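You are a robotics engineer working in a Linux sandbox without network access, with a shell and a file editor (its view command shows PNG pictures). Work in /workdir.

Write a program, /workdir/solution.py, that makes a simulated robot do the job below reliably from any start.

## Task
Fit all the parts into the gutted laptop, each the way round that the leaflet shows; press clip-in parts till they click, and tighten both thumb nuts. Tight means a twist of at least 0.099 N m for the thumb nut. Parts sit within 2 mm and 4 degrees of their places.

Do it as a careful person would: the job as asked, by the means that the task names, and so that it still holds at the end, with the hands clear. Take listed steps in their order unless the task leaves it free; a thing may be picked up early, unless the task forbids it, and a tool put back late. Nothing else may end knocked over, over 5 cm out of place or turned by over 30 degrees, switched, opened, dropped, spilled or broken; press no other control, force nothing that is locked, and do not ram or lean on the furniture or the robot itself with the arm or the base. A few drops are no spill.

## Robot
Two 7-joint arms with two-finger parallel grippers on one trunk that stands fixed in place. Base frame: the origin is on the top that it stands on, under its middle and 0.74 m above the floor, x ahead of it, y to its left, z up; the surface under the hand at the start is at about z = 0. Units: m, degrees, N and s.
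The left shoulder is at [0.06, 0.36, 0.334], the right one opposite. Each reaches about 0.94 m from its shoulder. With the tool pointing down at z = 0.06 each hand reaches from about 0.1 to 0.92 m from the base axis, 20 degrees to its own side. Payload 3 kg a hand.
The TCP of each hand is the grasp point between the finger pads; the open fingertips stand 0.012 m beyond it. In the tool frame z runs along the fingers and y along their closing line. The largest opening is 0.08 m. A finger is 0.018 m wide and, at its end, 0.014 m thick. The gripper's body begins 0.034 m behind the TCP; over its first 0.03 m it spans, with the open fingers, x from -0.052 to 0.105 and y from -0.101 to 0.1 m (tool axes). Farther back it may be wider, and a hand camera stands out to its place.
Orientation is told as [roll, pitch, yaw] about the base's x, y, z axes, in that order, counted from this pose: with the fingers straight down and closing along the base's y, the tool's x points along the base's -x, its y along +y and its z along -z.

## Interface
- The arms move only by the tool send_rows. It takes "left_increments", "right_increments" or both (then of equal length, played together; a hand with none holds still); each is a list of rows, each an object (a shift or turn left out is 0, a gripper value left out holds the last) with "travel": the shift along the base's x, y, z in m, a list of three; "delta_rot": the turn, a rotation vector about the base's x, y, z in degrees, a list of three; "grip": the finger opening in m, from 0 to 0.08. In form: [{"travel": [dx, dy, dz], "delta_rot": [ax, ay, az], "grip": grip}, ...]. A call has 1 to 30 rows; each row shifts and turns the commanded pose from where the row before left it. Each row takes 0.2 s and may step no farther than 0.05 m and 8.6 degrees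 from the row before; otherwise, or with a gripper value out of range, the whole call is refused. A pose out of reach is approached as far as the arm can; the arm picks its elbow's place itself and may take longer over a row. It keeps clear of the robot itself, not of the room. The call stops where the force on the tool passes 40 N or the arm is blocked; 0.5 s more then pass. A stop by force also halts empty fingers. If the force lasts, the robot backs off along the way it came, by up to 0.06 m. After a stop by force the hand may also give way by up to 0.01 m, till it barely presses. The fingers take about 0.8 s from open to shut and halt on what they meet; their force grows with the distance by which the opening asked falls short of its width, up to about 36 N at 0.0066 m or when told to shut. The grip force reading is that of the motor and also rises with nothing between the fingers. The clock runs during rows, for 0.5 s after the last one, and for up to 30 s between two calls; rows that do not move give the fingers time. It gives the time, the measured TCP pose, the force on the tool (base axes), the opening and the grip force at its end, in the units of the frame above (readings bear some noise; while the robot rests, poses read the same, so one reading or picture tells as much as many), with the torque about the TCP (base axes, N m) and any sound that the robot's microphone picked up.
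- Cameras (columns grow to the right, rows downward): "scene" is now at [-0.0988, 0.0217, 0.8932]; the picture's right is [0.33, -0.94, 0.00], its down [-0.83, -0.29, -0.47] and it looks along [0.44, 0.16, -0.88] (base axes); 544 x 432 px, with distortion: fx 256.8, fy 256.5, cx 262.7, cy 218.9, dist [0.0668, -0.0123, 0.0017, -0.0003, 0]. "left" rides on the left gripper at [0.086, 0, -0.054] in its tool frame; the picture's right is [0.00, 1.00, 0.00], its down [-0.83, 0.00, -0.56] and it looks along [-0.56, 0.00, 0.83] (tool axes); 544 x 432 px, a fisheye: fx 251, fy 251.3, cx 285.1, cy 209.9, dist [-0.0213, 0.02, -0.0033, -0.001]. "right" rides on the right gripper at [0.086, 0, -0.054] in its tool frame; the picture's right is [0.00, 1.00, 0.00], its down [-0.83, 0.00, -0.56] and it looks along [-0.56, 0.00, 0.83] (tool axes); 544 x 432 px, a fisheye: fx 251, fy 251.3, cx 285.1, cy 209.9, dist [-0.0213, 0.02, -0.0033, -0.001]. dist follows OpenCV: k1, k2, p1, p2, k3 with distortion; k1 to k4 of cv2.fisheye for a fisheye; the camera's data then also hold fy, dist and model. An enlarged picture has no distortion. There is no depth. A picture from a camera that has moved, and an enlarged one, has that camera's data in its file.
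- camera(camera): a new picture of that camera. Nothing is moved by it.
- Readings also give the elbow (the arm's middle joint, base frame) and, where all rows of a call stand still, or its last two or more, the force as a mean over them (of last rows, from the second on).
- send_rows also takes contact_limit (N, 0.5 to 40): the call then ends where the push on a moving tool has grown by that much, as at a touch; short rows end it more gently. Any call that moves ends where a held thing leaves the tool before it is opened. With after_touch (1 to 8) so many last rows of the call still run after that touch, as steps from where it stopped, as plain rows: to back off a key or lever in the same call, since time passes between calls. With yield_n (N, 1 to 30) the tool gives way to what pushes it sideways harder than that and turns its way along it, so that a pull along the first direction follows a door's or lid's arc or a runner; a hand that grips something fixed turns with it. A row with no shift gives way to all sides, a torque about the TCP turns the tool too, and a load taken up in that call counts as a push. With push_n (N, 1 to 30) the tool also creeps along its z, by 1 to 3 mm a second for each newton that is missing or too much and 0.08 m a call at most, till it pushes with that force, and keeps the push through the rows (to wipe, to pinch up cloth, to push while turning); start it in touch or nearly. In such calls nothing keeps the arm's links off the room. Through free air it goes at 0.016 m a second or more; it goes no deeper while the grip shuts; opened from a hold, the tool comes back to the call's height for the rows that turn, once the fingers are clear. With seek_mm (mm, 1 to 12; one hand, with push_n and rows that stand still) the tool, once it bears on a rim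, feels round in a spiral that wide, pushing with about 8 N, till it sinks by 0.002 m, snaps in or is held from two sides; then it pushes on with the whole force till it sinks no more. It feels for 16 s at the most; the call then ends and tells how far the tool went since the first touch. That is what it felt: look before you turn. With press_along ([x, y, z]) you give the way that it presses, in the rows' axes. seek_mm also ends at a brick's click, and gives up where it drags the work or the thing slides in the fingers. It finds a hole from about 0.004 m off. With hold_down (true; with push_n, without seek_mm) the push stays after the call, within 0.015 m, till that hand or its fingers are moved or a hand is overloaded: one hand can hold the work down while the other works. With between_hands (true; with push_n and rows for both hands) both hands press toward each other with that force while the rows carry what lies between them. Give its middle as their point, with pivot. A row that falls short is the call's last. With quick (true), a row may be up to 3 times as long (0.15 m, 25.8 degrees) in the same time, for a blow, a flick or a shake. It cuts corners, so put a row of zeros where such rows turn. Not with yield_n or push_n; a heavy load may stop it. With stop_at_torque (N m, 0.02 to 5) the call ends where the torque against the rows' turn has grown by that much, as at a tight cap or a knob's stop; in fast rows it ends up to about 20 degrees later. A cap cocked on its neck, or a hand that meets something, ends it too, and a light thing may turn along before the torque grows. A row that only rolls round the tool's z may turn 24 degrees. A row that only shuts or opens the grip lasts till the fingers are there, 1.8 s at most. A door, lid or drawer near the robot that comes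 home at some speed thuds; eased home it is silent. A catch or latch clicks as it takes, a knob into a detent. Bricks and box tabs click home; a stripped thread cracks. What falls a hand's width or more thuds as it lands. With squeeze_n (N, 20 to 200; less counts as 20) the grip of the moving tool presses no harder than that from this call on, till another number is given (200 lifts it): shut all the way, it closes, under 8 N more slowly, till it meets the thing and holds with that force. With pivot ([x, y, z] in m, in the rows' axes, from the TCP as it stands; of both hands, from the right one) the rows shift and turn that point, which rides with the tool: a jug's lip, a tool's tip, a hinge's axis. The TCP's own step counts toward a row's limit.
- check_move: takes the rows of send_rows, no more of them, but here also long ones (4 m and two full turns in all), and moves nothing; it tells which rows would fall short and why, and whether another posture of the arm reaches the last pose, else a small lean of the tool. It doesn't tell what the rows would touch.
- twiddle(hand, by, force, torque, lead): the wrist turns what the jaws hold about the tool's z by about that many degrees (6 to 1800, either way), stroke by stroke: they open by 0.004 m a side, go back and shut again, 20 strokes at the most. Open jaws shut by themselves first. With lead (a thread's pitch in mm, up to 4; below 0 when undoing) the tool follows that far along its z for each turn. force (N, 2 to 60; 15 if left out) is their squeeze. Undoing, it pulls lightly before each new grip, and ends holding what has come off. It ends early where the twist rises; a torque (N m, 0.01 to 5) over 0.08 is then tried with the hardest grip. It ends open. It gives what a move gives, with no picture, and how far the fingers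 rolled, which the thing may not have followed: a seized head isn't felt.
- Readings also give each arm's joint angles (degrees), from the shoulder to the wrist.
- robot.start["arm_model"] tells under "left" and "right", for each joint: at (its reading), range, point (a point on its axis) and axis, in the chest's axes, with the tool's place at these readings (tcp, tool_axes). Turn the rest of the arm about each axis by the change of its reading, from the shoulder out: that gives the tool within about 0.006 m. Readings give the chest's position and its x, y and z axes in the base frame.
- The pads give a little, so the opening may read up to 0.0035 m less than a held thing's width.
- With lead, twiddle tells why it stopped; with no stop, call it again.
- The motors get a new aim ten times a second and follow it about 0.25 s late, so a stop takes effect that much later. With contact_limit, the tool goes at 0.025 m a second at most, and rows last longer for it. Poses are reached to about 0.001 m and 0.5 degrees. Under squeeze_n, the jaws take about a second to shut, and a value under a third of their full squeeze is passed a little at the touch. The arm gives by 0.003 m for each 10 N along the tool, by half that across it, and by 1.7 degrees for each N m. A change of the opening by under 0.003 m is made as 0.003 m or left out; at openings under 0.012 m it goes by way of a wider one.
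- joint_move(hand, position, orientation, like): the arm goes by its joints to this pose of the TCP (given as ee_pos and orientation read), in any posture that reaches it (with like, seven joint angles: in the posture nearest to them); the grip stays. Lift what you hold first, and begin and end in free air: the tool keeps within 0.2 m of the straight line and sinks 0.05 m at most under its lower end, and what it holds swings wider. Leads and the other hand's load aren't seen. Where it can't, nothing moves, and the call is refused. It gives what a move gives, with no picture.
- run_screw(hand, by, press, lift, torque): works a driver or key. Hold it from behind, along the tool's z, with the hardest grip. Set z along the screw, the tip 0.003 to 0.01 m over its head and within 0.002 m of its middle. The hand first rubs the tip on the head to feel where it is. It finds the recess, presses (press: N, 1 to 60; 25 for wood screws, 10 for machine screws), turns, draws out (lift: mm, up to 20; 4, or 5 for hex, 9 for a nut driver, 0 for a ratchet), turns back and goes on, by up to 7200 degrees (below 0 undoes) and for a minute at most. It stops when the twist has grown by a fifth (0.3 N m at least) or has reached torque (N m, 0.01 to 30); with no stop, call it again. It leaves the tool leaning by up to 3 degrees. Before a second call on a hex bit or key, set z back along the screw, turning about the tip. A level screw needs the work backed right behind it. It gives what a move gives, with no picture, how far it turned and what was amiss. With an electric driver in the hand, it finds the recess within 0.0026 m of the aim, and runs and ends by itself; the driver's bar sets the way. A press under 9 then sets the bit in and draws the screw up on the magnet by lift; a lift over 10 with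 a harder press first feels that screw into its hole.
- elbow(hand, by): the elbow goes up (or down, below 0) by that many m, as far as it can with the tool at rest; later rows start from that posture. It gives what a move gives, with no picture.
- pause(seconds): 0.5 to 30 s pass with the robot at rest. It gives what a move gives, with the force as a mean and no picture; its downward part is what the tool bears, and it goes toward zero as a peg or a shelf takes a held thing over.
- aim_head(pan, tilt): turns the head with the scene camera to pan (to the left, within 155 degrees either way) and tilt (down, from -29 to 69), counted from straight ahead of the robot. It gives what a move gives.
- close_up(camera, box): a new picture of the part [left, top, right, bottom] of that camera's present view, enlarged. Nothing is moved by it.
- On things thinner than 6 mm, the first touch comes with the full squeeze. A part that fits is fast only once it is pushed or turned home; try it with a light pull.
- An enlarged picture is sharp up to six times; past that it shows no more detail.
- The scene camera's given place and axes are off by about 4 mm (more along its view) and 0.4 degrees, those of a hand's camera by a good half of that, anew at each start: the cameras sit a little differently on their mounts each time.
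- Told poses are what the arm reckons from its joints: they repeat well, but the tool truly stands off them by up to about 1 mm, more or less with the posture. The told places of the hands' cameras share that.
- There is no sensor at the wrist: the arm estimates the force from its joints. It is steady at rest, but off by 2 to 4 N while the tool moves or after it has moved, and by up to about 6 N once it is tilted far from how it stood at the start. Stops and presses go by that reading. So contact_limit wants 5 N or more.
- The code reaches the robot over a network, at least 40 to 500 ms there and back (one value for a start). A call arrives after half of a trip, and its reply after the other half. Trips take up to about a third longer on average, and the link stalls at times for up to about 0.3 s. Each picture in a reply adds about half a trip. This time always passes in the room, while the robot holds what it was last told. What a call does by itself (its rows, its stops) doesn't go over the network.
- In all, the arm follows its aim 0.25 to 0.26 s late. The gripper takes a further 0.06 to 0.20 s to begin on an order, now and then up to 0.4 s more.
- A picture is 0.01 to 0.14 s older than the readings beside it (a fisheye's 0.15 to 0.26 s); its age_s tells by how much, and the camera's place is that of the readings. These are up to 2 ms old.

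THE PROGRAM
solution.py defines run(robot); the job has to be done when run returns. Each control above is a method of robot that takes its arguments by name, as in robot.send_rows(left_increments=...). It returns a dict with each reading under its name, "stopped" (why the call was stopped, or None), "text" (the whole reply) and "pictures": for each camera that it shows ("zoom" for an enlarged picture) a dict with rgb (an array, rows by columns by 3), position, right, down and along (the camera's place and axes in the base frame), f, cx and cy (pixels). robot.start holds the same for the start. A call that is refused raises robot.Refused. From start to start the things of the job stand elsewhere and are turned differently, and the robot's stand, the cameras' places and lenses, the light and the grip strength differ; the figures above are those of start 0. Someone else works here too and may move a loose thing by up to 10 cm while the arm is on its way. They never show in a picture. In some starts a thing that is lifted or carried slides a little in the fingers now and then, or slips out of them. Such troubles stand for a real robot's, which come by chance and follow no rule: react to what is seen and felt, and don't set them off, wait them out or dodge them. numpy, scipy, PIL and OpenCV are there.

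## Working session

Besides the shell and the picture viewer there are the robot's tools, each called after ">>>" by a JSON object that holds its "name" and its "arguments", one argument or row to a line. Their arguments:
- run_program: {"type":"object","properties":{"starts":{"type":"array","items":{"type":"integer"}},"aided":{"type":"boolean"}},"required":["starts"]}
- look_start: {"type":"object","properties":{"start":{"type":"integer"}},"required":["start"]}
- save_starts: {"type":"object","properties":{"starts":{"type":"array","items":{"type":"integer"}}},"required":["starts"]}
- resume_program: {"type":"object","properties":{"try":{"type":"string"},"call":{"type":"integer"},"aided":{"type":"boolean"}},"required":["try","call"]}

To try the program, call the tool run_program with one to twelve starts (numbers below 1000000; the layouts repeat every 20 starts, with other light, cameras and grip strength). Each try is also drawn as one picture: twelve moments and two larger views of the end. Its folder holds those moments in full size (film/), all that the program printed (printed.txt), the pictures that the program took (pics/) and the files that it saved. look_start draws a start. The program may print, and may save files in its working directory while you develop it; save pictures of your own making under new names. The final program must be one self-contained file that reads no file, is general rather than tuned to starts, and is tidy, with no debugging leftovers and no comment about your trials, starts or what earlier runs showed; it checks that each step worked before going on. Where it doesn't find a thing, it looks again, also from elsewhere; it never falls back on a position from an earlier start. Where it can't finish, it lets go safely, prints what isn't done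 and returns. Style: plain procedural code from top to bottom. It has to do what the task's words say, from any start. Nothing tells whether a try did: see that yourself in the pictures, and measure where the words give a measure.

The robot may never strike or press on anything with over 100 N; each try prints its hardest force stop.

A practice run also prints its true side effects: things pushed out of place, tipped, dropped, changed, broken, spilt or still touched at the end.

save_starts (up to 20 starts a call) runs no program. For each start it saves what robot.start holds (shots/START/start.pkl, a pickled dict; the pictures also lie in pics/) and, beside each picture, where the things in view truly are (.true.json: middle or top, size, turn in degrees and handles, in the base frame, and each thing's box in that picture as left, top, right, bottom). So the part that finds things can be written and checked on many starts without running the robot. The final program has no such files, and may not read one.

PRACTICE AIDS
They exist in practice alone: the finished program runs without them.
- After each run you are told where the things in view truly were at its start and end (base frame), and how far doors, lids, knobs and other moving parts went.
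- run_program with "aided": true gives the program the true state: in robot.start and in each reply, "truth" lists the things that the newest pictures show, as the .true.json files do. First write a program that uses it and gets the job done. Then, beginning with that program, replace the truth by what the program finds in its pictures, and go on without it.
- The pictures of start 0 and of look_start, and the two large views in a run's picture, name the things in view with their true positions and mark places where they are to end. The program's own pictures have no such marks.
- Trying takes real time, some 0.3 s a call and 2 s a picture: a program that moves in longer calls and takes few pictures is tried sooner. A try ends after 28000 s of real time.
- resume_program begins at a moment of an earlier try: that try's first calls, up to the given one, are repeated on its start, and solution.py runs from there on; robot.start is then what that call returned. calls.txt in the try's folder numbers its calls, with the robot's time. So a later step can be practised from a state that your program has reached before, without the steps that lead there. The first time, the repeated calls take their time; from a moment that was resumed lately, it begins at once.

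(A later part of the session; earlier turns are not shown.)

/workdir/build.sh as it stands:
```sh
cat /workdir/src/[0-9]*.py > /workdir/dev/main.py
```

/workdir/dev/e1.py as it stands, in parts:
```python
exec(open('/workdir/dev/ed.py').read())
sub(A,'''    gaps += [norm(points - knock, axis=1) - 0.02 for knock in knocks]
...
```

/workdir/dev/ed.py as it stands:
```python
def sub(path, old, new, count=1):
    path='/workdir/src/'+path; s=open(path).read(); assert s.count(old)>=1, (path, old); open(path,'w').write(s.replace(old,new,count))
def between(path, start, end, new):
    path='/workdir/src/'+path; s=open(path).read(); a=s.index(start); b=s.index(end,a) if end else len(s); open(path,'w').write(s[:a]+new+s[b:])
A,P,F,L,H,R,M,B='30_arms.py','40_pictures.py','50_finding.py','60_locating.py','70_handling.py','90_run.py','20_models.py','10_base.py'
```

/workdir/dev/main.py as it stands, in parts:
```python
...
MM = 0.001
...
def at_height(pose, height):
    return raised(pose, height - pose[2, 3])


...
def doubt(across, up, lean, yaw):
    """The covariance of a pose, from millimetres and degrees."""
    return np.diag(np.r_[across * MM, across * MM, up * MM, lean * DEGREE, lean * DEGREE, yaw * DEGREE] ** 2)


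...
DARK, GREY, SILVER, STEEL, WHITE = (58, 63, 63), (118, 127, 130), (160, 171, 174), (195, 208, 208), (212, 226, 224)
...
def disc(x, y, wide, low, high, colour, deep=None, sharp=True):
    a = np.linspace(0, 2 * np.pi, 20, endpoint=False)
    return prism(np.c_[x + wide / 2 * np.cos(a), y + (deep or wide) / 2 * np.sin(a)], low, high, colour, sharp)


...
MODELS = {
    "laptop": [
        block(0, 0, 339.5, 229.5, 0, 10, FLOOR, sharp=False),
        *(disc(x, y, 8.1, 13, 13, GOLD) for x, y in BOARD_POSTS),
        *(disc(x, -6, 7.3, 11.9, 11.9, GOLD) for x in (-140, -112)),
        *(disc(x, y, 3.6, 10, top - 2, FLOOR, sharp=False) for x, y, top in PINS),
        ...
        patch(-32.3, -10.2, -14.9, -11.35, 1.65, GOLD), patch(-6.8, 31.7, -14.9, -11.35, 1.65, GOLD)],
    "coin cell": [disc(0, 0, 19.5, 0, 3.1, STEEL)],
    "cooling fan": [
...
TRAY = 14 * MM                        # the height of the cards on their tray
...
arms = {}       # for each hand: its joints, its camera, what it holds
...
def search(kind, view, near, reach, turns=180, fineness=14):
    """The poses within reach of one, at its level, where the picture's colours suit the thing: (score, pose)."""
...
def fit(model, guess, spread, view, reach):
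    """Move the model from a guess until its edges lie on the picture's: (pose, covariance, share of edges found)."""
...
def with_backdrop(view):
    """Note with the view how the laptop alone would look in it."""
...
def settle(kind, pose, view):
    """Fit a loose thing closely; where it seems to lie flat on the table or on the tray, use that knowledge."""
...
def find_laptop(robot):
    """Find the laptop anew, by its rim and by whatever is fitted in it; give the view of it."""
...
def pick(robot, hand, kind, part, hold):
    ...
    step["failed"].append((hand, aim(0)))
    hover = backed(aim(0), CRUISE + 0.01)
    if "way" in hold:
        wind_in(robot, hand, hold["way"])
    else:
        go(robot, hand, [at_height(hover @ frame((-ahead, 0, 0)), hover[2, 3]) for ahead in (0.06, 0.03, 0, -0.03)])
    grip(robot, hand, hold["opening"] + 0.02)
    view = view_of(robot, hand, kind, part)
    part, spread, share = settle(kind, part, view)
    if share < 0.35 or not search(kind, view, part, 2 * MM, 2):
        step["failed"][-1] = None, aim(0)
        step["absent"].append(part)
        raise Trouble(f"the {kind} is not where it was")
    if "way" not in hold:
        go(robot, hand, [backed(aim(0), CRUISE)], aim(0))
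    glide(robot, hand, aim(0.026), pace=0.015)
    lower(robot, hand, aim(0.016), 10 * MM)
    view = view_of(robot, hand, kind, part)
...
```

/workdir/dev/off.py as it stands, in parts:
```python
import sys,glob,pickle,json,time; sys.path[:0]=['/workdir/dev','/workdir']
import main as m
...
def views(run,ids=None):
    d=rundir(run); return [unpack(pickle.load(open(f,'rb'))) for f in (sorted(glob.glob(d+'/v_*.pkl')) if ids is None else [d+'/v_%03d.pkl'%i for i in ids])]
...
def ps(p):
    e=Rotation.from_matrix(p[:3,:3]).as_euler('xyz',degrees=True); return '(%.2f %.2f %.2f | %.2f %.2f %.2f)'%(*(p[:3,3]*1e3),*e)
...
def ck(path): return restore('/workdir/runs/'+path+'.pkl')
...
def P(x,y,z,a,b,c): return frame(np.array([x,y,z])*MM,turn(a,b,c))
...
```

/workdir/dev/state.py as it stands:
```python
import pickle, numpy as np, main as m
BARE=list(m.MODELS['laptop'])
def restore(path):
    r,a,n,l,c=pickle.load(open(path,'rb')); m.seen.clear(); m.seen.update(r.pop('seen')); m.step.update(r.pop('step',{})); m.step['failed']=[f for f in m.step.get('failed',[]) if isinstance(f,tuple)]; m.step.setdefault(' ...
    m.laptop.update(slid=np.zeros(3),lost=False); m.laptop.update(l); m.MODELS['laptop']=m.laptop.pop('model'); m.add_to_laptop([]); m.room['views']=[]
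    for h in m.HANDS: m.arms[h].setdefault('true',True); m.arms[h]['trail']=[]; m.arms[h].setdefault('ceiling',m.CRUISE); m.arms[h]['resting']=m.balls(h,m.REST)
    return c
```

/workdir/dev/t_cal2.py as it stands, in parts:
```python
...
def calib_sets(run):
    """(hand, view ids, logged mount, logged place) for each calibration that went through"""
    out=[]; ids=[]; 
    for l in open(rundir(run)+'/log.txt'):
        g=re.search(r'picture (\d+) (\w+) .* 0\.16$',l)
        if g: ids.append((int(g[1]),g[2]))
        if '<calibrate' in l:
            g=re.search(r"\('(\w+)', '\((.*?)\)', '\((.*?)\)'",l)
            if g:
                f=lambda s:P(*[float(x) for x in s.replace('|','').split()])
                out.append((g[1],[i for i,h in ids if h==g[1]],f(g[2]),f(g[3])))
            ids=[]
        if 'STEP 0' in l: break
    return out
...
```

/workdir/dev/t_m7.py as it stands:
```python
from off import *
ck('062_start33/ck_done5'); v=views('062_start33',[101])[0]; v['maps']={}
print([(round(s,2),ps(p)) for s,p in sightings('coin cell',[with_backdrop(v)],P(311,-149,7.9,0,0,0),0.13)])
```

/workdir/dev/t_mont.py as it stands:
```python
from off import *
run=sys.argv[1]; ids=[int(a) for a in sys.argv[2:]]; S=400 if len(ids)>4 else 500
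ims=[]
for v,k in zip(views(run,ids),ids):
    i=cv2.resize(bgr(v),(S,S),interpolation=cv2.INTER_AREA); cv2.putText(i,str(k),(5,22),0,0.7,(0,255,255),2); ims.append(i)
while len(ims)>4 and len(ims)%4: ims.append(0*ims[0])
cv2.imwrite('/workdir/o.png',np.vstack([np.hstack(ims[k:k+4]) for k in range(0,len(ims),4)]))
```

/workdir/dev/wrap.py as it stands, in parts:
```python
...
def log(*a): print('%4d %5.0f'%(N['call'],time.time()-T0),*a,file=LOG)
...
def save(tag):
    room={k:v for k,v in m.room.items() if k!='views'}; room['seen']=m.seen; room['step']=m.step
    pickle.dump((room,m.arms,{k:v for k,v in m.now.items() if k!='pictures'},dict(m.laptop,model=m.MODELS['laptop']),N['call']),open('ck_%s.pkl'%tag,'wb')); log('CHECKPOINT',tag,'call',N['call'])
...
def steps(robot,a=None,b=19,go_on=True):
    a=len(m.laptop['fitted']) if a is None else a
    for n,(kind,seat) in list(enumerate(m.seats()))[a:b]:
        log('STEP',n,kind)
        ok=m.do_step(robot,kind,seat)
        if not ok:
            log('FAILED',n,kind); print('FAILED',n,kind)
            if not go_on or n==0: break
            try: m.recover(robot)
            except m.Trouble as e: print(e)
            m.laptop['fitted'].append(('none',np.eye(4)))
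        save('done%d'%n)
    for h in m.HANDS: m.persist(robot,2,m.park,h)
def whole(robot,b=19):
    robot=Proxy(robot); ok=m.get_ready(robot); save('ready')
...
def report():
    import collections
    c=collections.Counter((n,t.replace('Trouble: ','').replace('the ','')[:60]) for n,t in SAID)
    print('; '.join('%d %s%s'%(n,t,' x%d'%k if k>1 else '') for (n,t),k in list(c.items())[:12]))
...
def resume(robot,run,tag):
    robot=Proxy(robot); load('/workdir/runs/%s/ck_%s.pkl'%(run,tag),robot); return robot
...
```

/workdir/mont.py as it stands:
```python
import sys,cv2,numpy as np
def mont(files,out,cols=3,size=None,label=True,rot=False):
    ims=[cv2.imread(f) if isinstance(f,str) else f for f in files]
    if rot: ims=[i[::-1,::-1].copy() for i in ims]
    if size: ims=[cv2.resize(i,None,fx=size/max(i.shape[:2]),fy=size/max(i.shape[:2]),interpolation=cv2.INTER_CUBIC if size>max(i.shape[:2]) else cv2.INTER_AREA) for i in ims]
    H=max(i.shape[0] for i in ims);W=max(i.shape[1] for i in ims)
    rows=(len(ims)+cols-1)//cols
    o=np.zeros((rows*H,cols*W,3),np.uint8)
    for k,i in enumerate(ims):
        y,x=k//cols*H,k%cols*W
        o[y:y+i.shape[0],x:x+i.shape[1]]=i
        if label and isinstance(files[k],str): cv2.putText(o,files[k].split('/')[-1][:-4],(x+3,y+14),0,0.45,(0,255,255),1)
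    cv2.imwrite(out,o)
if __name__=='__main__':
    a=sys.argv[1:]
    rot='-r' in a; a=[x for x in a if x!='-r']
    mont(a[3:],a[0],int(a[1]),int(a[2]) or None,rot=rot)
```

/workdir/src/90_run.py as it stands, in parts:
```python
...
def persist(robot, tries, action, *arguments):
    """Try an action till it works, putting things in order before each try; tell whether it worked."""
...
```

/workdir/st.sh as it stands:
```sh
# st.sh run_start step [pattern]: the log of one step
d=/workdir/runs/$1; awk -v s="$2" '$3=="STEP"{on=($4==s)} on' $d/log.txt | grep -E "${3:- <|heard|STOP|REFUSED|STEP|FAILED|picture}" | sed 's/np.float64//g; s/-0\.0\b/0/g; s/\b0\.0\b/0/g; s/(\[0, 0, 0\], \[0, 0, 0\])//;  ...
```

```bash
cd /workdir; W=190 sh st.sh 079_start152 6 '.' | awk '$1>=581 && $1<=630 || $1>=814 && $1<=826' | grep -vE " (send|join) .*gf 0(\.[0-9])? *$" | cut -c1-190 | head -70; grep -n " picture " runs/079_start152/log.txt | awk '$2>=580 && $2<=630 || $2>=814 && $2<=826 {print $2,$5}' | tr '\n' ';'
```

```text
581 picture 105 right [ 0.294 -0.37 0.021] 0.16
581 fit settle v 105 (299.32 -369.44 20.00 | -2.05 -0.36 -88.78) d (0.44 -0.90 -1.30 | -1.83 -0.30 0.27) ±(0.64 1.18 1.95 | 1.42 1.55 3.09) share 0.76
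581 fit settle v 105 (285.76 -377.15 -0.55 | -0.02 -0.01 -88.87) d (0.63 -0.59 0.15 | -0.02 -0.01 -0.07) ±(0.19 0.25 0.34 | 0.15 0.15 1.91) share 0.60
581 fit settle v 105 (294.60 -371.99 13.31 | 0.00 0.00 -88.78) d (0.26 -0.60 0.01 | 0.00 0.00 0.01) ±(0.16 0.26 0.34 | 0.15 0.15 1.89) share 0.72
581 <locate ('coin cell', '(294.60 -371.99 13.31 | 0.00 0.00 -88.78)')
581 <best_plan (0.6, 'left', -89, '(-0.00 0.00 13.00 | 180.00 0.00 180.00)', True, 32)
581 <best_plan None
583 join l 1.0 (482.9 220.0 504.5) [0, 0, -55.7] F [-0.9, 0, 0] gap 0 gf 29.8 
584 join l 1.0 (540.8 6.0 363.4) [0.1, 0.1, -66.9] F [-0.7, 0.6, -0.8] gap 0 gf 29.9 
585 join l 1.0 (474.5 -215.0 221.9) [0.1, -0.1, -77.6] F [-0.6, 0.1, 0.1] gap 0 gf 29.5 
586 join l 1.0 (294.9 -371.7 80.9) [-0.1, 0.1, -88.6] F [0.5, 0.2, -0.1] gap 0 gf 29.7 
588 picture 106 left [ 0.295 -0.372 0.015] 0.023212500000000004
588 fit settle v 106 (295.12 -368.56 17.69 | 0.07 -0.79 -88.52) d (-3.41 0.59 4.37 | 0.07 -0.79 0.26) ±(0.40 0.05 0.56 | 0.73 0.68 1.76) share 0.86
588 fit settle v 106 (295.66 -381.37 -0.48 | -0.00 0.00 -88.34) d (0.21 -0.08 0.02 | -0.00 0.00 0.18) ±(0.22 0.12 0.34 | 0.15 0.15 1.79) share 0.17
588 fit settle v 106 (294.85 -371.42 13.63 | -0.00 -0.03 -87.98) d (-0.02 -0.41 0.13 | -0.00 -0.03 0.54) ±(0.21 0.06 0.31 | 0.15 0.15 1.60) share 0.50
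593 picture 107 left [ 0.295 -0.369 0.019] 0.023212500000000004
593 fit pick v 107 (294.87 -368.57 16.13 | 0.11 -1.10 -88.42) d (-0.02 -0.25 -1.56 | 0.04 -0.31 0.11) ±(0.33 0.05 0.32 | 0.45 0.41 1.38) share 0.82
602 send l (294.6 -368.0 29.0) [0.4, -1.0, -88.6] F [-0.3, -0.2, -0.3] gap 0 gf 30.9 
603 <pick TROUBLE the fingers did not close on the coin cell
603 <fit_part TROUBLE the fingers did not close on the coin cell
603 SAY Trouble: the fingers did not close on the coin cell.
610 picture 108 right [ 0.3 -0.369 0.021] 0.16
610 fit settle v 108 (315.78 -379.77 12.74 | -0.59 0.70 -90.07) d (-1.19 -0.57 -1.97 | -0.57 0.70 0.08) ±(1.17 0.55 1.97 | 1.60 1.47 3.09) share 0.74
610 fit settle v 108 (311.78 -371.18 -0.65 | 0.00 -0.01 -89.96) d (-0.72 -0.35 0.05 | 0.00 -0.01 0.10) ±(0.23 0.15 0.34 | 0.15 0.15 1.89) share 0.70
610 fit settle v 108 (315.97 -380.12 13.29 | -0.01 0.01 -90.07) d (-0.01 -0.01 -0.01 | -0.01 0.01 -0.00) ±(0.23 0.14 0.34 | 0.15 0.15 1.85) share 0.76
610 <locate ('coin cell', '(315.97 -380.12 13.29 | -0.01 0.01 -90.07)')
610 <best_plan (0.7, 'left', -60, '(-0.00 0.00 13.00 | 180.00 0.00 180.00)', True, 32)
610 <best_plan None
617 picture 109 left [ 0.316 -0.38 0.015] 0.023212500000000004
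617 fit settle v 109 (316.04 -380.66 12.81 | 0.02 -0.18 -60.20) d (0.50 -0.20 -0.48 | 0.02 -0.19 -0.14) ±(1.13 0.20 1.67 | 2.44 2.09 3.62) share 0.05
617 fit settle v 109 (321.22 -388.52 -0.50 | -0.00 -0.00 -60.16) d (-0.04 0.49 0.00 | -0.00 -0.00 0.04) ±(0.31 0.18 0.34 | 0.15 0.15 1.96) share 0.05
617 fit settle v 109 (315.72 -380.28 13.49 | -0.00 0.00 -60.26) d (0.01 -0.08 -0.01 | -0.00 0.00 -0.06) ±(0.29 0.18 0.34 | 0.15 0.15 1.96) share 0.05
617 <pick TROUBLE the coin cell is not where it was
617 <fit_part TROUBLE the coin cell is not where it was
617 SAY Trouble: the coin cell is not where it was.
623 picture 110 right [ 0.316 -0.381 0.015] 0.16
623 fit settle v 110 (312.21 -375.07 9.77 | 2.27 0.16 -89.78) d (-0.02 0.19 -0.69 | 2.19 0.16 -0.03) ±(0.15 0.21 1.51 | 2.35 2.72 2.87) share 1.00
623 fit settle v 110 (313.52 -374.85 -0.53 | 0.01 0.00 -89.77) d (-0.11 -0.27 0.17 | 0.01 0.00 0.02) ±(0.13 0.11 0.35 | 0.15 0.15 1.87) share 1.00
623 fit settle v 110 (311.62 -375.13 13.18 | 0.00 -0.00 -89.73) d (0.00 0.10 -0.12 | 0.00 -0.00 0.06) ±(0.10 0.10 0.34 | 0.15 0.15 1.81) share 1.00
623 <locate ('coin cell', '(311.62 -375.13 13.18 | 0.00 -0.00 -89.73)')
623 <best_plan (0.5, 'left', -120, '(-0.00 0.00 13.00 | 180.00 0.00 180.00)', True, 32)
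623 <best_plan None
630 picture 111 left [ 0.312 -0.375 0.015] 0.023212500000000004
630 fit settle v 111 (312.65 -374.29 12.66 | 0.16 -0.24 -119.52) d (-1.25 0.48 -0.52 | 0.16 -0.24 0.21) ±(0.94 0.16 1.41 | 2.12 1.89 3.44) share 0.11
630 fit settle v 111 (308.13 -381.40 -0.52 | 0.00 0.00 -119.68) d (-0.61 -0.55 -0.02 | 0.00 0.00 -0.17) ±(0.27 0.11 0.34 | 0.15 0.15 1.89) share 0.12
630 fit settle v 111 (313.04 -373.64 13.50 | -0.00 0.00 -119.38) d (-0.16 0.04 -0.00 | -0.00 0.00 0.14) ±(0.26 0.11 0.33 | 0.15 0.15 1.91) share 0.11
630 <pick TROUBLE the coin cell is not where it was
630 <fit_part TROUBLE the coin cell is not where it was
630 SAY Trouble: the coin cell is not where it was.
630 SAY Looking all over the table for the coin cell.
814 picture 170 right [ 0.319 -0.384 0.014] 0.16
814 fit settle v 170 (312.40 -375.56 10.73 | 2.25 0.30 -89.47) d (-0.03 0.16 -0.50 | 2.16 0.29 0.10) ±(0.15 0.20 1.48 | 2.32 2.72 2.84) share 1.00
814 fit settle v 170 (313.69 -375.29 -0.55 | 0.01 0.00 -89.46) d (-0.03 -0.36 0.15 | 0.01 0.00 0.02) ±(0.14 0.11 0.35 | 0.15 0.15 1.87) share 0.91
814 fit settle v 170 (311.96 -375.63 13.21 | 0.00 0.00 -89.41) d (-0.00 0.08 -0.09 | 0.00 0.00 0.07) ±(0.09 0.10 0.34 | 0.15 0.15 1.80) share 1.00
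814 <locate ('coin cell', '(311.96 -375.63 13.21 | 0.00 0.00 -89.41)')
814 <best_plan (0.9, 'left', 1, '(-0.00 0.00 13.00 | 180.00 0.00 180.00)', True, 32)
814 <best_plan None
821 picture 171 left [ 0.312 -0.376 0.015] 0.023212500000000004
821 fit settle v 171 (312.34 -374.92 6.07 | -0.04 0.40 1.78) d (0.39 0.70 -7.14 | -0.04 0.40 1.19) ±(0.24 0.05 0.49 | 0.96 0.85 1.58) share 0.92
821 fit settle v 171 (315.78 -374.83 -0.47 | 0.00 0.01 1.92) d (0.55 -0.07 0.03 | 0.00 0.01 0.14) ±(0.13 0.07 0.29 | 0.15 0.15 1.58) share 0.49
821 fit settle v 171 (309.74 -375.13 13.47 | -0.00 -0.00 2.00) d (0.63 -0.06 -0.03 | -0.00 -0.00 0.22) ±(0.12 0.06 0.33 | 0.15 0.15 1.51) share 0.49
825 picture 172 left [ 0.312 -0.375 0.008] 0.023212500000000004
825 fit pick v 172 (312.11 -374.63 5.53 | 0.15 0.19 2.03) d (-0.22 0.30 -0.54 | 0.19 -0.22 0.25) ±(0.30 0.05 0.30 | 0.55 0.52 1.35) share 0.58
581 105;588 106;593 107;610 108;617 109;623 110;630 111;814 170;821 171;825 172;
```

```bash
cd /workdir; python dev/t_mont.py 079_start152 105 106 107 108 109 110 111 171
```

```text
(no output)
```

View /workdir/o.png

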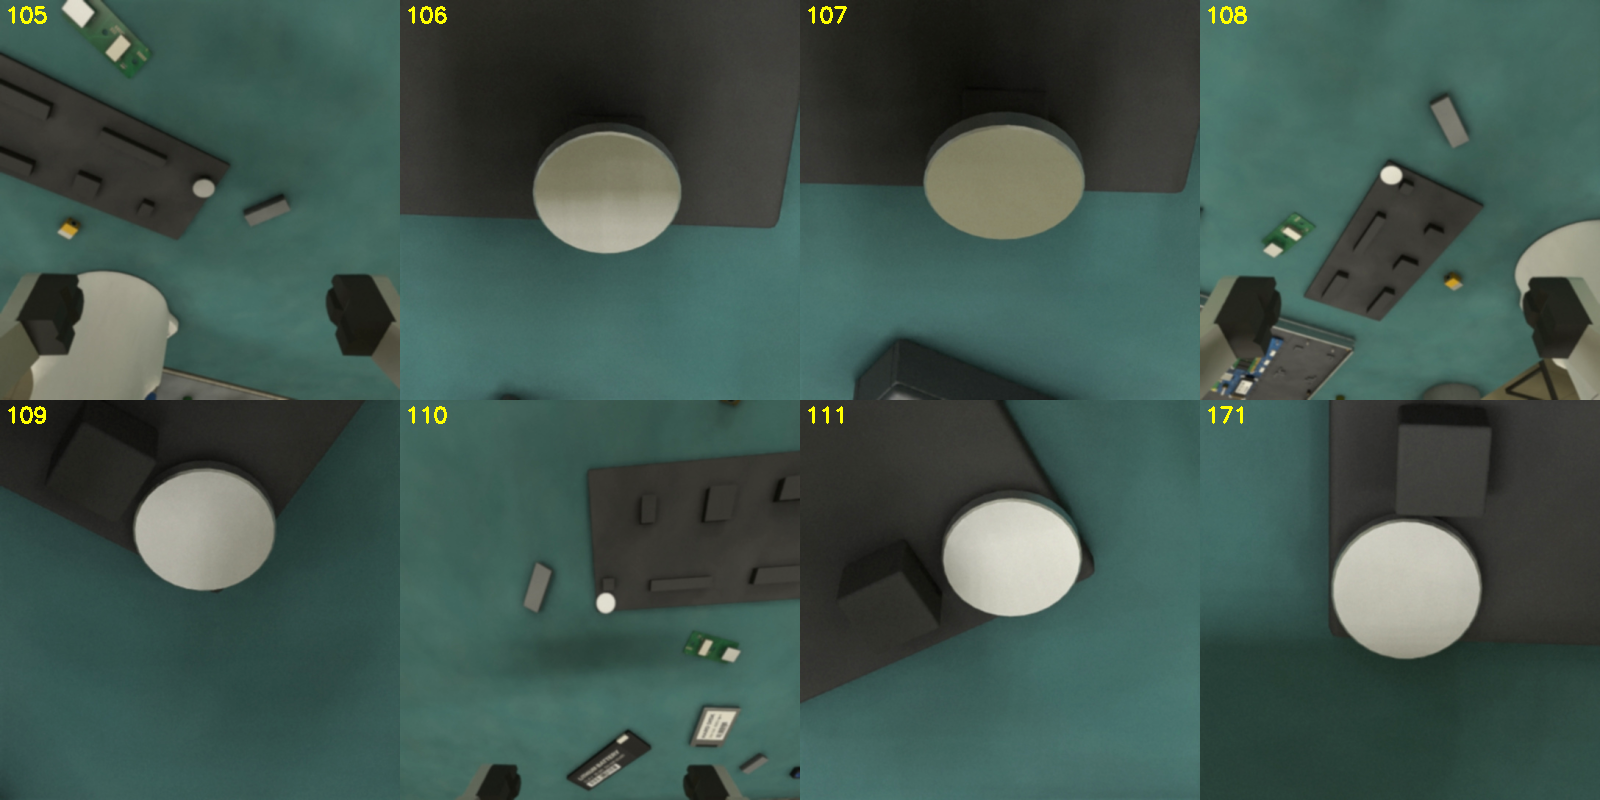

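```bash
cd /workdir; cat > dev/t_coin.py <<'E'
import glob,re,sys,numpy as np
for f in sorted(glob.glob('/workdir/runs/%s*/log.txt'%sys.argv[1])):
    L=open(f).read().split('\n'); st=None; out=[]
    for i,l in enumerate(L):
        w=l.split()
        if len(w)>3 and w[2]=='STEP': st=w[3]
        if st=='6' and len(w)>3 and w[2]=='picture' and w[-1].startswith('0.02') and 'fit settle' in L[i+1]:
            g=lambda l:(float(re.search(r'\((.*?)\|',l)[1].split()[2]),float(l.split()[-1]))
            p=next((x for x in L[i+2:i+14] if 'fit pick' in x),None)
            if 'fit settle' in L[i+3]: out.append('v%s free %.1f/%.2f tray %.1f/%.2f'%(w[3],*g(L[i+1]),*g(L[i+3]))+(' then %.1f/%.2f'%g(p) if p else ''))
    print(f.split('/')[-2],out[:1])
E
python dev/t_coin.py 07[89]; python dev/t_coin.py 070
```

```text
078_start136 ['v105 free 12.7/0.92 tray 13.4/0.89 then 13.8/0.87']
078_start137 ['v106 free 12.9/0.96 tray 14.1/0.87 then 14.4/0.86']
078_start138 ['v320 free 14.3/0.91 tray 14.2/0.90 then 14.2/0.82']
078_start139 ['v105 free 12.9/0.92 tray 13.8/0.89 then 14.4/0.84']
078_start140 ['v107 free 11.3/0.97 tray 12.6/0.88 then 13.3/0.88']
078_start141 ['v108 free 13.3/0.95 tray 13.6/0.94 then 13.9/0.92']
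078_start142 ['v104 free 14.1/0.88 tray 14.0/0.88 then 14.2/0.84']
078_start143 ['v108 free 12.8/0.97 tray 13.2/0.97 then 14.0/0.86']
078_start144 ['v106 free 13.7/0.90 tray 13.8/0.89 then 14.1/0.84']
078_start145 ['v110 free 11.6/0.98 tray 12.8/0.93 then 13.6/0.89']
078_start146 ['v106 free 14.0/0.90 tray 13.9/0.89 then 14.1/0.85']
078_start147 ['v105 free 11.1/0.99 tray 13.1/0.71 then 13.6/0.81']
079_start148 ['v108 free 17.4/0.90 tray 13.8/0.52 then 17.2/0.28']
079_start149 ['v101 free 14.5/0.98 tray 14.1/0.98 then 14.2/0.70']
079_start150 ['v124 free 16.5/0.92 tray 14.3/0.61 then 13.9/0.87']
079_start151 ['v120 free 14.4/0.99 tray 14.0/0.97 then 14.2/0.70']
079_start152 ['v106 free 17.7/0.86 tray 13.6/0.50 then 16.1/0.82']
079_start153 ['v107 free 16.0/0.91 tray 13.9/0.88 then 14.2/0.75']
079_start154 ['v106 free 15.6/0.93 tray 13.8/0.91 then 13.8/0.71']
079_start155 ['v113 free 16.8/0.85 tray 14.1/0.64 then 14.1/0.72']
079_start156 ['v108 free 15.2/0.96 tray 13.4/0.81 then 13.8/0.71']
079_start157 ['v103 free 16.1/0.92 tray 14.3/0.91 then 14.5/0.68']
079_start158 ['v105 free 16.1/0.92 tray 13.6/0.85 then 13.3/0.70']
079_start159 ['v110 free 15.2/0.97 tray 13.8/0.98 then 13.9/0.69']
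070_start120 ['v102 free 11.7/0.98 tray 13.0/0.93 then 13.9/0.87']
070_start121 ['v125 free 13.1/0.94 tray 13.4/0.94 then 13.6/0.94']
070_start122 ['v102 free 13.9/0.97 tray 14.0/0.93 then 13.9/0.85']
070_start124 ['v103 free 14.1/0.89 tray 13.9/0.88 then 13.8/0.89']
070_start125 ['v102 free 12.7/0.92 tray 13.6/0.90 then 13.8/0.86']
070_start126 ['v103 free 14.8/0.97 tray 14.6/0.96 then 14.6/0.87']
070_start128 ['v113 free 14.5/0.87 tray 14.0/0.88 then 14.3/0.85']
070_start130 ['v107 free 13.8/0.95 tray 13.9/0.95 then 14.2/0.83']
070_start132 ['v103 free 13.4/0.93 tray 13.6/0.95 then 14.0/0.86']
070_start133 ['v102 free 12.1/0.92 tray 13.2/0.88 then 13.9/0.86']
070_start134 ['v114 free 12.1/0.96 tray 13.2/0.89 then 13.9/0.86']
070_start135 ['v345 free 14.2/0.92 tray 13.8/0.91 then 14.0/0.83']
```

```bash
cd /workdir; grep -n '"coin cell": \[' src_078/20_models.py src_070/20_models.py; ls -t dev | head -20; for r in 078 079; do for d in runs/${r}_*; do echo $(basename $d) $(awk '$3=="STEP"{on=($4==6)} on' $d/log.txt | grep -E "<pick|<set_in|<inspect|TROUBLE|fit inspect" | sed 's/±.*share/sh/; s/.*fit inspect.*sh/sh/; s/^ *[0-9]* *[0-9]* <//; s/ [0-9.]*s / /' | head -5 | tr '\n' ' ') $(awk '$3=="STEP"{on=($4==6)} on' $d/log.txt | grep "fit best_of" | awk '{if($6!=p)printf "%s ",$NF; p=$6}'); done; done | cut -c1-230
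```

```text
src_078/20_models.py:95:    "coin cell": [disc(0, 0, 20.1, 0, 2.85, STEEL)],
src_078/20_models.py:151:         "coin cell": [(0, 0, "y", 20.1, 0.3, 2.4)],
src_078/20_models.py:167:           "coin cell": [(0, 0, 20.1, 20.1, 0.3)],
src_070/20_models.py:95:    "coin cell": [disc(0, 0, 20.1, 0, 2.85, STEEL)],
src_070/20_models.py:150:         "coin cell": [(0, 0, "y", 20.1, 0.3, 2.4)],
src_070/20_models.py:166:           "coin cell": [(0, 0, 20.1, 20.1, 0.3)],
t_coin.py
main.py
t_grips.py
__pycache__
wrap.py
t_cal2.py
t_tw.py
t_u5.py
t_tmp.py
t_u4.py
t_u3.py
t_u2.py
t_u1.py
t_q5.py
t_q4.py
t_q3.py
t_q2.py
t_q1.py
t_p5.py
t_p4.py
078_start136 pick (-0.22 -1.09 -0.83 | -4.24 0.41 -0.07) set_in 2.5 sh 0.94 inspect (-0.29 0.22 0.82 | 0.55 -1.88 -0.09) 0.57 0.68 0.84 0.85 0.91
078_start137 pick (-0.38 -0.25 -0.76 | -4.76 -0.34 -0.03) set_in 2.7 sh 0.95 inspect (0.02 0.34 0.87 | 0.89 -1.66 -0.31) 0.43 0.30 0.82 0.80 0.78
078_start138 pick (-1.00 1.59 -0.76 | -2.08 1.37 -0.19) set_in 2.4 sh 0.99 inspect (0.13 0.09 1.19 | 0.50 1.14 -0.02) 0.26 0.30 0.85 0.80 0.90
078_start139 pick (-0.04 -0.12 -0.10 | -0.43 0.06 0.00) set_in 2.1 sh 0.87 inspect (-0.60 -0.05 1.55 | 0.03 -0.12 0.24) 0.74 0.78 0.80 0.76
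078_start140 pick (0.65 -0.04 -0.15 | -0.25 -0.34 -0.03) set_in 2.4 sh 0.94 inspect (-0.37 0.60 0.86 | 0.54 -1.81 -0.18) 0.75 0.81 0.80 0.73 0.82
078_start141 pick (-0.05 -0.44 -1.27 | -4.81 0.69 0.32) set_in 3.0 sh 0.97 inspect (0.66 0.29 0.64 | 0.04 1.75 0.06) 0.12 0.37 0.74 0.86 0.76
078_start142 pick TROUBLE the coin cell has slid too far in the fingers fit_part TROUBLE the coin cell has slid too far in the fingers pick (-0.62 -1.12 -0.97 | -5.26 1.01 -0.12) set_in 3.0 sh 0.25 0.10 0.24 0.11 0.31 0.83 0.82 0.
078_start143 pick (-0.27 0.45 -0.47 | 3.67 -0.46 0.10) set_in 1.9 sh 0.87 sh 0.94 inspect False 0.57 0.47 0.78 0.64 0.69 0.89 0.32 0.62 0.91 0.90 0.84
078_start144 pick (-0.64 0.58 -0.91 | 2.51 1.15 -0.02) set_in 2.6 sh 0.97 inspect (0.75 0.17 0.53 | 0.54 1.87 0.05) 0.66 0.63 0.86 0.76 0.87
078_start145 pick (-0.17 0.21 -0.47 | -0.33 -0.16 -0.07) set_in 2.0 sh 0.96 inspect (0.23 -0.22 0.78 | 1.01 -2.03 -0.13) 0.73 0.82 0.54 0.79 0.94
078_start146 pick (-0.71 0.47 -1.35 | 1.75 1.19 -0.20) set_in 2.9 sh 0.98 inspect (0.26 0.18 0.69 | 0.77 1.69 -0.02) 0.72 0.72 0.85 0.70 0.88
078_start147 pick (-0.28 0.33 -0.47 | 0.28 0.14 -0.22) set_in 2.3 sh 0.95 inspect (0.20 -0.18 0.68 | 0.38 -1.89 -0.17) 0.83 0.81 0.82 0.94 0.94
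079_start148 pick TROUBLE the coin cell is not where it was fit_part TROUBLE the coin cell is not where it was pick (-0.41 -0.60 -1.02 | -3.89 -0.25 -0.39) set_in 2.6 sh 0.96 0.52 0.61 0.32 0.74 0.90 0.77
079_start149 pick (-0.12 0.44 -0.19 | 0.18 -0.05 0.16) set_in 2.8 sh 0.99 inspect (-0.23 0.39 2.34 | -0.00 0.18 0.21) 0.35 0.40 0.43 0.35 0.85 0.87
079_start150 pick (-0.24 -0.38 -1.12 | -2.45 -0.11 0.15) set_in 2.6 sh 0.97 inspect (0.46 0.22 2.74 | -0.41 1.16 -0.20) 0.36 0.30 0.82 0.77 0.86
079_start151 pick (-0.35 0.14 -0.44 | 2.33 0.23 -0.22) set_in 2.1 sh 0.87 inspect (0.44 -0.25 2.96 | 0.61 0.86 0.07) 0.69 0.42 0.92 0.92 0.91
079_start152 pick TROUBLE the fingers did not close on the coin cell fit_part TROUBLE the fingers did not close on the coin cell pick TROUBLE the coin cell is not where it was fit_part TROUBLE the coin cell is not where it was pic
079_start153 pick (-0.32 0.63 -0.64 | 2.60 -0.05 -0.12) set_in 2.3 sh 0.95 inspect (-0.07 0.15 2.79 | -0.27 -0.25 0.03) 0.59 0.65 0.91 0.94 0.94
079_start154 pick (-0.59 0.25 -0.39 | 0.79 0.06 -0.07) set_in 2.4 sh 0.85 inspect (0.67 0.05 3.21 | 0.45 1.67 0.28) 0.87 0.92 0.91 0.92
079_start155 pick (0.42 -0.35 -0.19 | -0.14 0.17 0.04) set_in 2.2 sh 0.96 inspect (-0.64 0.51 2.94 | -0.34 -0.46 0.10) 0.80 0.81 0.67 0.75 0.82
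079_start156 pick (0.77 -0.11 -1.01 | -3.93 -0.91 0.04) set_in 2.6 sh 0.94 inspect (0.61 -0.04 2.92 | -0.48 -0.73 0.10) 0.45 0.45 0.80 0.75 0.75
079_start157 pick (0.61 -0.81 -0.99 | -4.24 -1.41 -0.06) set_in 2.8 sh 0.93 inspect (0.20 -0.22 2.56 | -0.29 -0.67 -0.02) 0.63 0.62 0.72 0.69 0.70 0.73
079_start158 pick (0.03 -0.56 -1.06 | -0.82 0.13 -0.12) set_in 3.1 sh 0.95 inspect (-0.21 0.59 3.11 | -0.40 -0.13 -0.10) 0.82 0.46 0.72 0.63 0.73 0.74 0.75
079_start159 pick (-0.60 0.27 -0.87 | 0.50 0.05 0.18) set_in 2.6 sh 0.97 inspect (-0.21 0.20 2.67 | -0.33 -0.39 0.35) 0.83 0.86 0.88 0.93 0.93
```

```bash
cd /workdir; sed -n 1,182p src/50_finding.py | sed -n '60,182p'
```

```text
    return {tone: mask for tone, mask in masks.items() if mask.sum() > 1}, np.median(height[height >= 0])


def search(kind, view, near, reach, turns=180, fineness=14):
    """The poses within reach of one, at its level, where the picture's colours suit the thing: (score, pose)."""
    model = MODELS[kind]
    pixel = np.clip(radius(model) / fineness, 0.5 * MM, 60 * MM / fineness)
    masks, top = stencils(model, pixel)
    half = len(next(iter(masks.values()))) // 2
    steps = np.arange(-int(reach / pixel) - half - 1, int(reach / pixel) + half + 2) * pixel
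    x, y = np.meshgrid(steps + near[0, 3], steps + near[1, 3])
    grid = np.dstack([x, y, 0 * x + near[2, 3] + top])
    pixels = project(view, grid)
    open_view = sample(1 - view["hidden"], pixels, cv2.INTER_NEAREST)
    blur, maps = 0.25 * pixel * view["f"] / norm(view["pose"][:3, 3] - near[:3, 3]), {}
    for tone in masks:
        image = likeness(view, tone) if tone != "ground" else np.maximum.reduce(
            [likeness(view, TABLE), likeness(view, PINK), likeness(view, DARK) * (proper(kind) in CARDS),
             0.25 - 0.25 * likeness(view, model[0]["colour"])])
        maps[tone] = np.where(open_view, sample(cv2.GaussianBlur(image, (0, 0), blur), pixels / 2), np.float32(0.2))
    maps["ground"] = np.maximum(maps["ground"], np.float32(0.6 * in_laptop(grid) * (kind != "laptop")))
    turns = min(turns, ALIKE_AFTER.get(kind, 360) / 2) * (ALIKE_AFTER.get(kind, 360) > 90)
    yaws = heading(near) + np.linspace(-turns, turns, 2 * int(turns * DEGREE * radius(model) / pixel / 2.2) + 1)
    weights = {tone: 2 if tone == "ground" else min(1, mask.sum() / 20) for tone, mask in masks.items()}
    scores = []
    for yaw in yaws:
        spin, total = cv2.getRotationMatrix2D((half, half), -yaw, 1), 0
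        for tone, mask in masks.items():
            share = cv2.matchTemplate(maps[tone], cv2.warpAffine(mask, spin, mask.shape) / mask.sum(), cv2.TM_CCORR)
            total = total + weights[tone] * np.log(np.maximum(share, 0) + 0.02)
        scores.append(np.exp(total / sum(weights.values())))
    best, which = np.max(scores, axis=0), np.argmax(scores, axis=0)
    rows, cols = np.nonzero((best >= cv2.dilate(best, np.ones((half, half), np.uint8))) & (best > 0.25))
    found = [(best[r, c], flat(x[0, c + half], y[r + half, 0], near[2, 3], yaws[which[r, c]]))
             for r, c in zip(rows, cols)]
    return sorted(found, key=lambda f: -f[0])


CHANNELS = np.float32([(0.27, 0.27, 0.27), (1, -0.94, 0), (0, -1.01, 1)]).T     # brightness counts less than tint


def edge_points(model):
    """Points on the upper and lower rims, the way each rim runs there, and whether it is a lower one."""
    found, spacing = [], np.clip(radius(model) / 60, 0.6 * MM, 1.2 * MM)
    for shape in model:
        if shape["sharp"]:
            side = np.roll(shape["rim"], -1, 0) - shape["rim"]
            length = norm(side, axis=1)
            ends = np.cumsum(length)
            count = max(12, int(ends[-1] / spacing))
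            along = (np.arange(count) + 0.5) * ends[-1] / count
            k = np.searchsorted(ends, along)
            way = side[k] / length[k, None]
            xy = shape["rim"][k] + side[k] - way * (ends[k] - along)[:, None]
            for under, z in enumerate([shape["high"]] + [shape["low"]] * int(shape["high"] - shape["low"] > 0.7 * MM)):
                found.append(np.c_[xy, np.full(count, z), way, np.zeros(count), np.full(count, under)])
    return np.vstack(found)


def visible_edges(model, edges, pose, view):
    """The edge points that the view should show, the picture's normal at each, and the step in colour across it."""
    colour, height = paint(model, lambda p: project(view, carry(pose, p)), view["hidden"].shape)
    if "backdrop" in view:
        colour[height < 0] = view["backdrop"][height < 0]
    points, way, under = edges[:, :3], edges[:, 3:6], edges[:, 6] > 0
    pixels = project(view, carry(pose, points))
    along = project(view, carry(pose, points + 0.1 * MM * way)) - pixels
    normal = along[:, ::-1] * (1, -1) / (norm(along, axis=1)[:, None] + 1e-9)
    eye = carry(inv(pose), view["pose"][:3, 3]) - points
    sides = pixels[:, None] + normal[:, None] * np.array([[-2.0], [2.0]])
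    jump = np.diff(sample(colour, sides, cv2.INTER_NEAREST) @ CHANNELS, axis=1)[:, 0]
    shown = (pixels > 5).all(1) & (pixels < np.array(height.shape[::-1]) - 6).all(1) & (norm(jump, axis=1) > 3)
    shown &= ~under | (way[:, 1] * eye[:, 0] - way[:, 0] * eye[:, 1] > 0.05 * eye[:, 2])
    shown &= carry(inv(view["pose"]) @ pose, points)[:, 2] > 0.03
    shown &= sample(height, sides, cv2.INTER_NEAREST).min(1) < points[:, 2] + 0.25 * MM
    shown &= sample(view["hidden"], pixels, cv2.INTER_NEAREST)[:, 0] == 0
    return points[shown], normal[shown], jump[shown], view["f"] / norm(eye[shown], axis=1)


def find_edges(view, pixels, normal, jump, reach):
    """Where along its normal each edge lies in the picture, and how clear it is."""
    reach = np.maximum(reach, 2.0)[:, None]
    span = int(reach.max()) + 3
    offsets = np.arange(-span, span + 1.0)
    line = pixels[:, None] + normal[:, None] * offsets[:, None]
    colours = sum(sample(view["rgb"], line + k * normal[:, None, ::-1] * (1, -1)) for k in (-2, 0, 2)) / 3
    slope = np.gradient(colours * arms[view["hand"]]["gain"] @ CHANNELS, axis=1)
    size = norm(slope, axis=2)
    agree = np.einsum("nsc,nc->ns", slope, jump / norm(jump, axis=1)[:, None]) / (size + 1e-6)
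    peak = (size >= np.roll(size, 1, 1)) & (size > np.roll(size, -1, 1)) & (np.abs(offsets) <= reach)
    score = peak * size / (size + 4) * (1.5 + agree) * np.exp(-0.7 * (offsets / reach) ** 2)
    each, best = np.arange(len(pixels)), np.clip(score.argmax(1), 1, 2 * span - 1)
    a, b, c = (size[each, best + k] for k in (-1, 0, 1))
    shift = offsets[best] + np.clip(0.5 * (a - c) / np.minimum(a - 2 * b + c, -1e-6), -0.5, 0.5)
    clear = (score[each, best] > 0) * b ** 2 / (b ** 2 + 5)
    return pixels + normal * shift[:, None], clear * np.where(agree[each, best] > 0, 1, view.get("contrary", 0.3))


def fit(model, guess, spread, view, reach):
    """Move the model from a guess until its edges lie on the picture's: (pose, covariance, share of edges found)."""
    edges, pose, firmness = edge_points(model), guess, inv(spread)
    for turn_number in range(9):
        if turn_number % 3 == 0:
            points, normal, jump, scale = visible_edges(model, edges, pose, view)
            if len(points) < 15:
                return guess, spread, 0.0
        span = np.maximum(max(0.4 * MM, reach * 0.68 ** turn_number), 2 / scale)
        target, clear = find_edges(view, project(view, carry(pose, points)), normal, jump, span * scale)
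        trust = clear * min(1, 25 / len(points)) / ((0.1 * MM) ** 2 + (0.4 / scale) ** 2)
        for _ in range(3):
            in_camera = inv(view["pose"]) @ pose
            ahead = carry(in_camera, points)
            miss = ((project(view, carry(pose, points)) - target) * normal).sum(1) / scale
            pull = np.c_[normal, -(normal * ahead[:, :2]).sum(1) / ahead[:, 2]] @ in_camera[:3, :3]
            slope = np.c_[pull, np.cross(points, pull)] * (view["f"] / ahead[:, 2] / scale)[:, None]
            weight = trust / (1 + (miss / (0.45 * span)) ** 2) ** 2
            total = slope.T @ (slope * weight[:, None]) + firmness
            excess = slope.T @ (weight * miss) + firmness @ difference(inv(guess) @ pose)
            pose = pose @ nudge(-np.linalg.solve(total, excess))
    contrast = np.minimum(norm(jump, axis=1), 60)
    return pose, inv(total), np.average(clear * (np.abs(miss) < np.maximum(0.25 * MM, 1 / scale)), weights=contrast)
```

```bash
cd /workdir; cat > dev/t_coin2.py <<'E'
import sys; sys.path.insert(0,'/workdir/dev')
from off import *
import re
C=[(20.1,2.85),(19.9,2.95),(19.8,3.0),(19.7,3.0),(19.5,3.1)]
R={c:dict(z=[],t=[],p=[],h=[],i=[],iz=[]) for c in C}
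def pose_of(l): return P(*map(float,re.search(r'\((.*?)\)',l)[1].replace('|','').split()))
for d in sorted(glob.glob('/workdir/runs/07[89]_*')):
    run=d.split('/')[-1]
    if run[-3:] in('138',): continue
    ck(run+'/ck_done5'); L=open(d+'/log.txt').read().split('\n'); st=None; did=set()
    for i,l in enumerate(L):
        w=l.split()
        if len(w)>3 and w[2]=='STEP': st=w[3]
        if st=='6' and 'TROUBLE' in l and 'slid' not in l: break
        if st=='6' and len(w)>3 and w[2]=='picture' and w[-1].startswith('0.02'):
            fits=[x for x in L[i+1:i+4] if ' fit ' in x and 'v %s '%w[3] in x]
            if not fits: continue
            what=fits[0].split()[3]; v=views(run,[int(w[3])])[0]; v['maps']={}
            v=with_backdrop(v); lv=arms[v['hand']]['level']
            for c in C:
                M=[disc(0,0,c[0],0,c[1],STEEL)]; MODELS['coin cell']=M
                if what=='settle':
                    g=pose_of(fits[-1]); p=fit(M,g,doubt(3,4,3,4),v,2.5*MM)[0]; R[c]['z'].append((p[2,3]-lv)*1e3-14)
                    R[c]['t'].append(fit(M,at_height(g,lv+TRAY),doubt(1.5,.35,.15,2),v,1.2*MM)[2])
                elif what=='pick': R[c]['p'].append(fit(M,at_height(pose_of(fits[0]),lv+TRAY),doubt(.4,.35,.15,2),v,1.5*MM)[2])
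                elif what=='best_of':
                    b=max(fits[:2],key=lambda x:float(x.split()[-1]))
                    R[c]['h'].append(fit(M,pose_of(b),doubt(.25,.15,.4,.4),dict(v,contrary=.8),.7*MM)[2])
                elif what=='inspect': R[c]['i'].append(fit(M,pose_of(fits[0]),doubt(1.5,.7,1.5,2),v,2*MM)[2])
for c in C:
    print(c,' '.join('%s %s'%(k,np.percentile(x,[0,10,50,100] if k=='z' else [0,10,50]).round(2)) for k,x in R[c].items() if x))
E
python dev/t_coin2.py
```

```text
(20.1, 2.85) z [-2.29 -2.03 -0.74  1.06] t [0.72 0.87 0.9 ] p [0.42 0.81 0.85] h [0.46 0.7  0.78] i [0.2  0.27 0.94]
(19.9, 2.95) z [-1.27 -1.1   0.31  2.13] t [0.69 0.86 0.97] p [0.42 0.68 0.83] h [0.44 0.73 0.8 ] i [0.18 0.27 0.95]
(19.8, 3.0) z [-0.76 -0.66  0.77  2.66] t [0.58 0.75 0.97] p [0.41 0.63 0.67] h [0.45 0.73 0.82] i [0.16 0.26 0.95]
(19.7, 3.0) z [-0.25 -0.14  1.33  3.19] t [0.58 0.67 0.95] p [0.43 0.64 0.68] h [0.44 0.74 0.83] i [0.15 0.24 0.94]
(19.5, 3.1) z [0.76 0.87 2.35 4.27] t [0.52 0.62 0.89] p [0.43 0.65 0.69] h [0.44 0.75 0.84] i [0.17 0.28 0.94]
```

```bash
cd /workdir; cat > /tmp/e.py <<'E'
exec(open('/workdir/dev/ed.py').read())
sub(M,'disc(0, 0, 19.5, 0, 3.1, STEEL)','disc(0, 0, 19.9, 0, 2.95, STEEL)')
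sub(H,'''    part, spread, share = settle(kind, part, view)
    if share < 0.35 or''','''    for guess in [part] + [pose for _, pose in search(kind, view, part, 0.01, 2)[:1]]:
        part, spread, share = settle(kind, guess, view)
        if share > 0.35:
            break
    if share < 0.35 or''')
E
python /tmp/e.py; sh build.sh; cat > /tmp/b.py <<'E'
import sys; sys.path.insert(0,'/workdir/dev')
from off import *
ck('079_start152/ck_done5')
for n,g in ((106,P(294.6,-372,13.3,0,0,-88.8)),(109,P(315.97,-380.12,13.29,0,0,-60)),(111,P(311.62,-375.13,13.18,0,0,-120)),(171,P(311.96,-375.63,13.21,0,0,1))):
    v=views('079_start152',[n])[0]; v['maps']={}; v=with_backdrop(v)
    t=time.time(); s=search('coin cell',v,g,0.01,2)[:1]; print(n,'%.2fs'%(time.time()-t))
    for guess in [g]+[p for _,p in s]:
        p,_,sh=settle('coin cell',guess,v); print('  ',ps(guess),ps(p),round(sh,2),bool(search('coin cell',v,p,2*MM,2)))
E
python /tmp/b.py; for s in 157 149; do grep -E "STEP|force on the tool passed" runs/079_start$s/log.txt | grep -B1 "passed" | cut -c1-170; done
```

```text
106 0.02s
   (294.60 -372.00 13.30 | 0.00 0.00 -88.80) (295.24 -371.36 13.97 | 0.00 -0.05 -89.50) 0.69 True
   (295.31 -372.00 13.30 | 0.00 0.00 -88.80) (295.24 -371.36 13.97 | 0.01 -0.05 -89.33) 0.68 True
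109 0.01s
   (315.97 -380.12 13.29 | 0.00 0.00 -60.00) (316.41 -379.77 13.50 | 0.00 0.00 -59.66) 0.13 True
   (310.28 -370.17 13.29 | 0.00 0.00 -60.00) (313.04 -374.70 4.66 | -2.01 0.30 -59.37) 0.91 True
111 0.01s
   (311.62 -375.13 13.18 | 0.00 0.00 -120.00) (312.67 -374.04 13.49 | -0.00 0.00 -119.25) 0.13 True
   (315.88 -370.16 13.18 | 0.00 0.00 -120.00) (313.00 -374.74 5.16 | 1.26 1.23 -120.32) 0.88 True
171 0.01s
   (311.96 -375.63 13.21 | 0.00 0.00 1.00) (315.54 -374.75 -0.33 | -0.00 0.00 1.31) 0.62 True
   (309.12 -375.63 13.21 | 0.00 0.00 1.00) (315.56 -374.71 -0.37 | -0.00 0.00 0.50) 0.61 True
1267  1494 STEP 15 hard disk
1285  1515 send l  ([44.1, 0.2, 0.0], [-0.0, 0.0, 0.0]) t 2301.6 (431.4 439.0 25.3) [0.2, 0.5, -0.1] F [-2.6, -4.6, 1.1] gap 0.0052 gf 0.0 STOP stopped in row 8 (left han
1286  1517 send l  ([36.7, 0.2, 0.0], [0.0, -0.0, 0.0]) t 2304.7 (446.5 440.8 24.8) [0.0, 1.0, 0.0] F [-2.2, 0.9, -1.6] gap 0.0 gf 0.1 STOP stopped in row 12 (left hand):
1287  1519 send l  ([21.6, 0.1, 0.0], [0.0, -0.0, 0.0]) t 2306.5 (447.9 440.7 24.8) [-0.1, 1.6, 0.0] F [-1.1, 0.4, -1.5] gap 0.0 gf 0.0 STOP stopped in row 5 (left hand):
1288  1522 send l  ([20.2, 0.1, 0.0], [-0.0, -0.0, 0.0]) t 2309.7 (462.2 440.4 23.2) [-0.2, 2.1, 0.0] F [-3.1, -0.6, -0.7] gap 0.0 gf 0.0 STOP stopped in row 12 (left han
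1256  1492 STEP 15 hard disk
1274  1513 send l  ([44.2, 1.1, 0.0], [-0.0, -0.0, 0.0]) t 2490.3 (424.9 530.9 25.4) [-0.5, 0.6, 1.4] F [-0.9, 0.9, 2.7] gap 0.0 gf 0.2 STOP stopped in row 10 (left hand)
1275  1517 send l  ([35.0, 0.9, 0.0], [-0.0, -0.0, 0.0]) t 2494.6 (452.2 531.2 25.5) [-0.5, 0.9, 1.3] F [-3.9, 1.2, 1.1] gap 0.0 gf 0.1 STOP stopped in row 18 (left hand)
```

```bash
cd /workdir; grep "CHECKPOINT done12" runs/079_start154/log.txt; cat > solution.py <<'E'
import sys; sys.path.insert(0,'/workdir/dev')
from wrap import *
def run(robot):
    robot=resume(robot,'079_start154','done12')
    print(m.persist(robot,3,m.press_board))
    m.find_laptop(robot)
    for h in m.HANDS: m.persist(robot,2,m.park,h)
    report()
E
python - <<'E'
s=open('/workdir/dev/wrap.py').read()
s=s.replace("""        save('done%d'%n)
    for h in m.HANDS""","""        save('done%d'%n)
    if b==19: log('STEP 19 board'); log('BOARD',m.persist(robot,3,m.press_board))
    for h in m.HANDS""")
open('/workdir/dev/wrap.py','w').write(s)
E
```

```text
1114  1208 CHECKPOINT done12 call 1114
```

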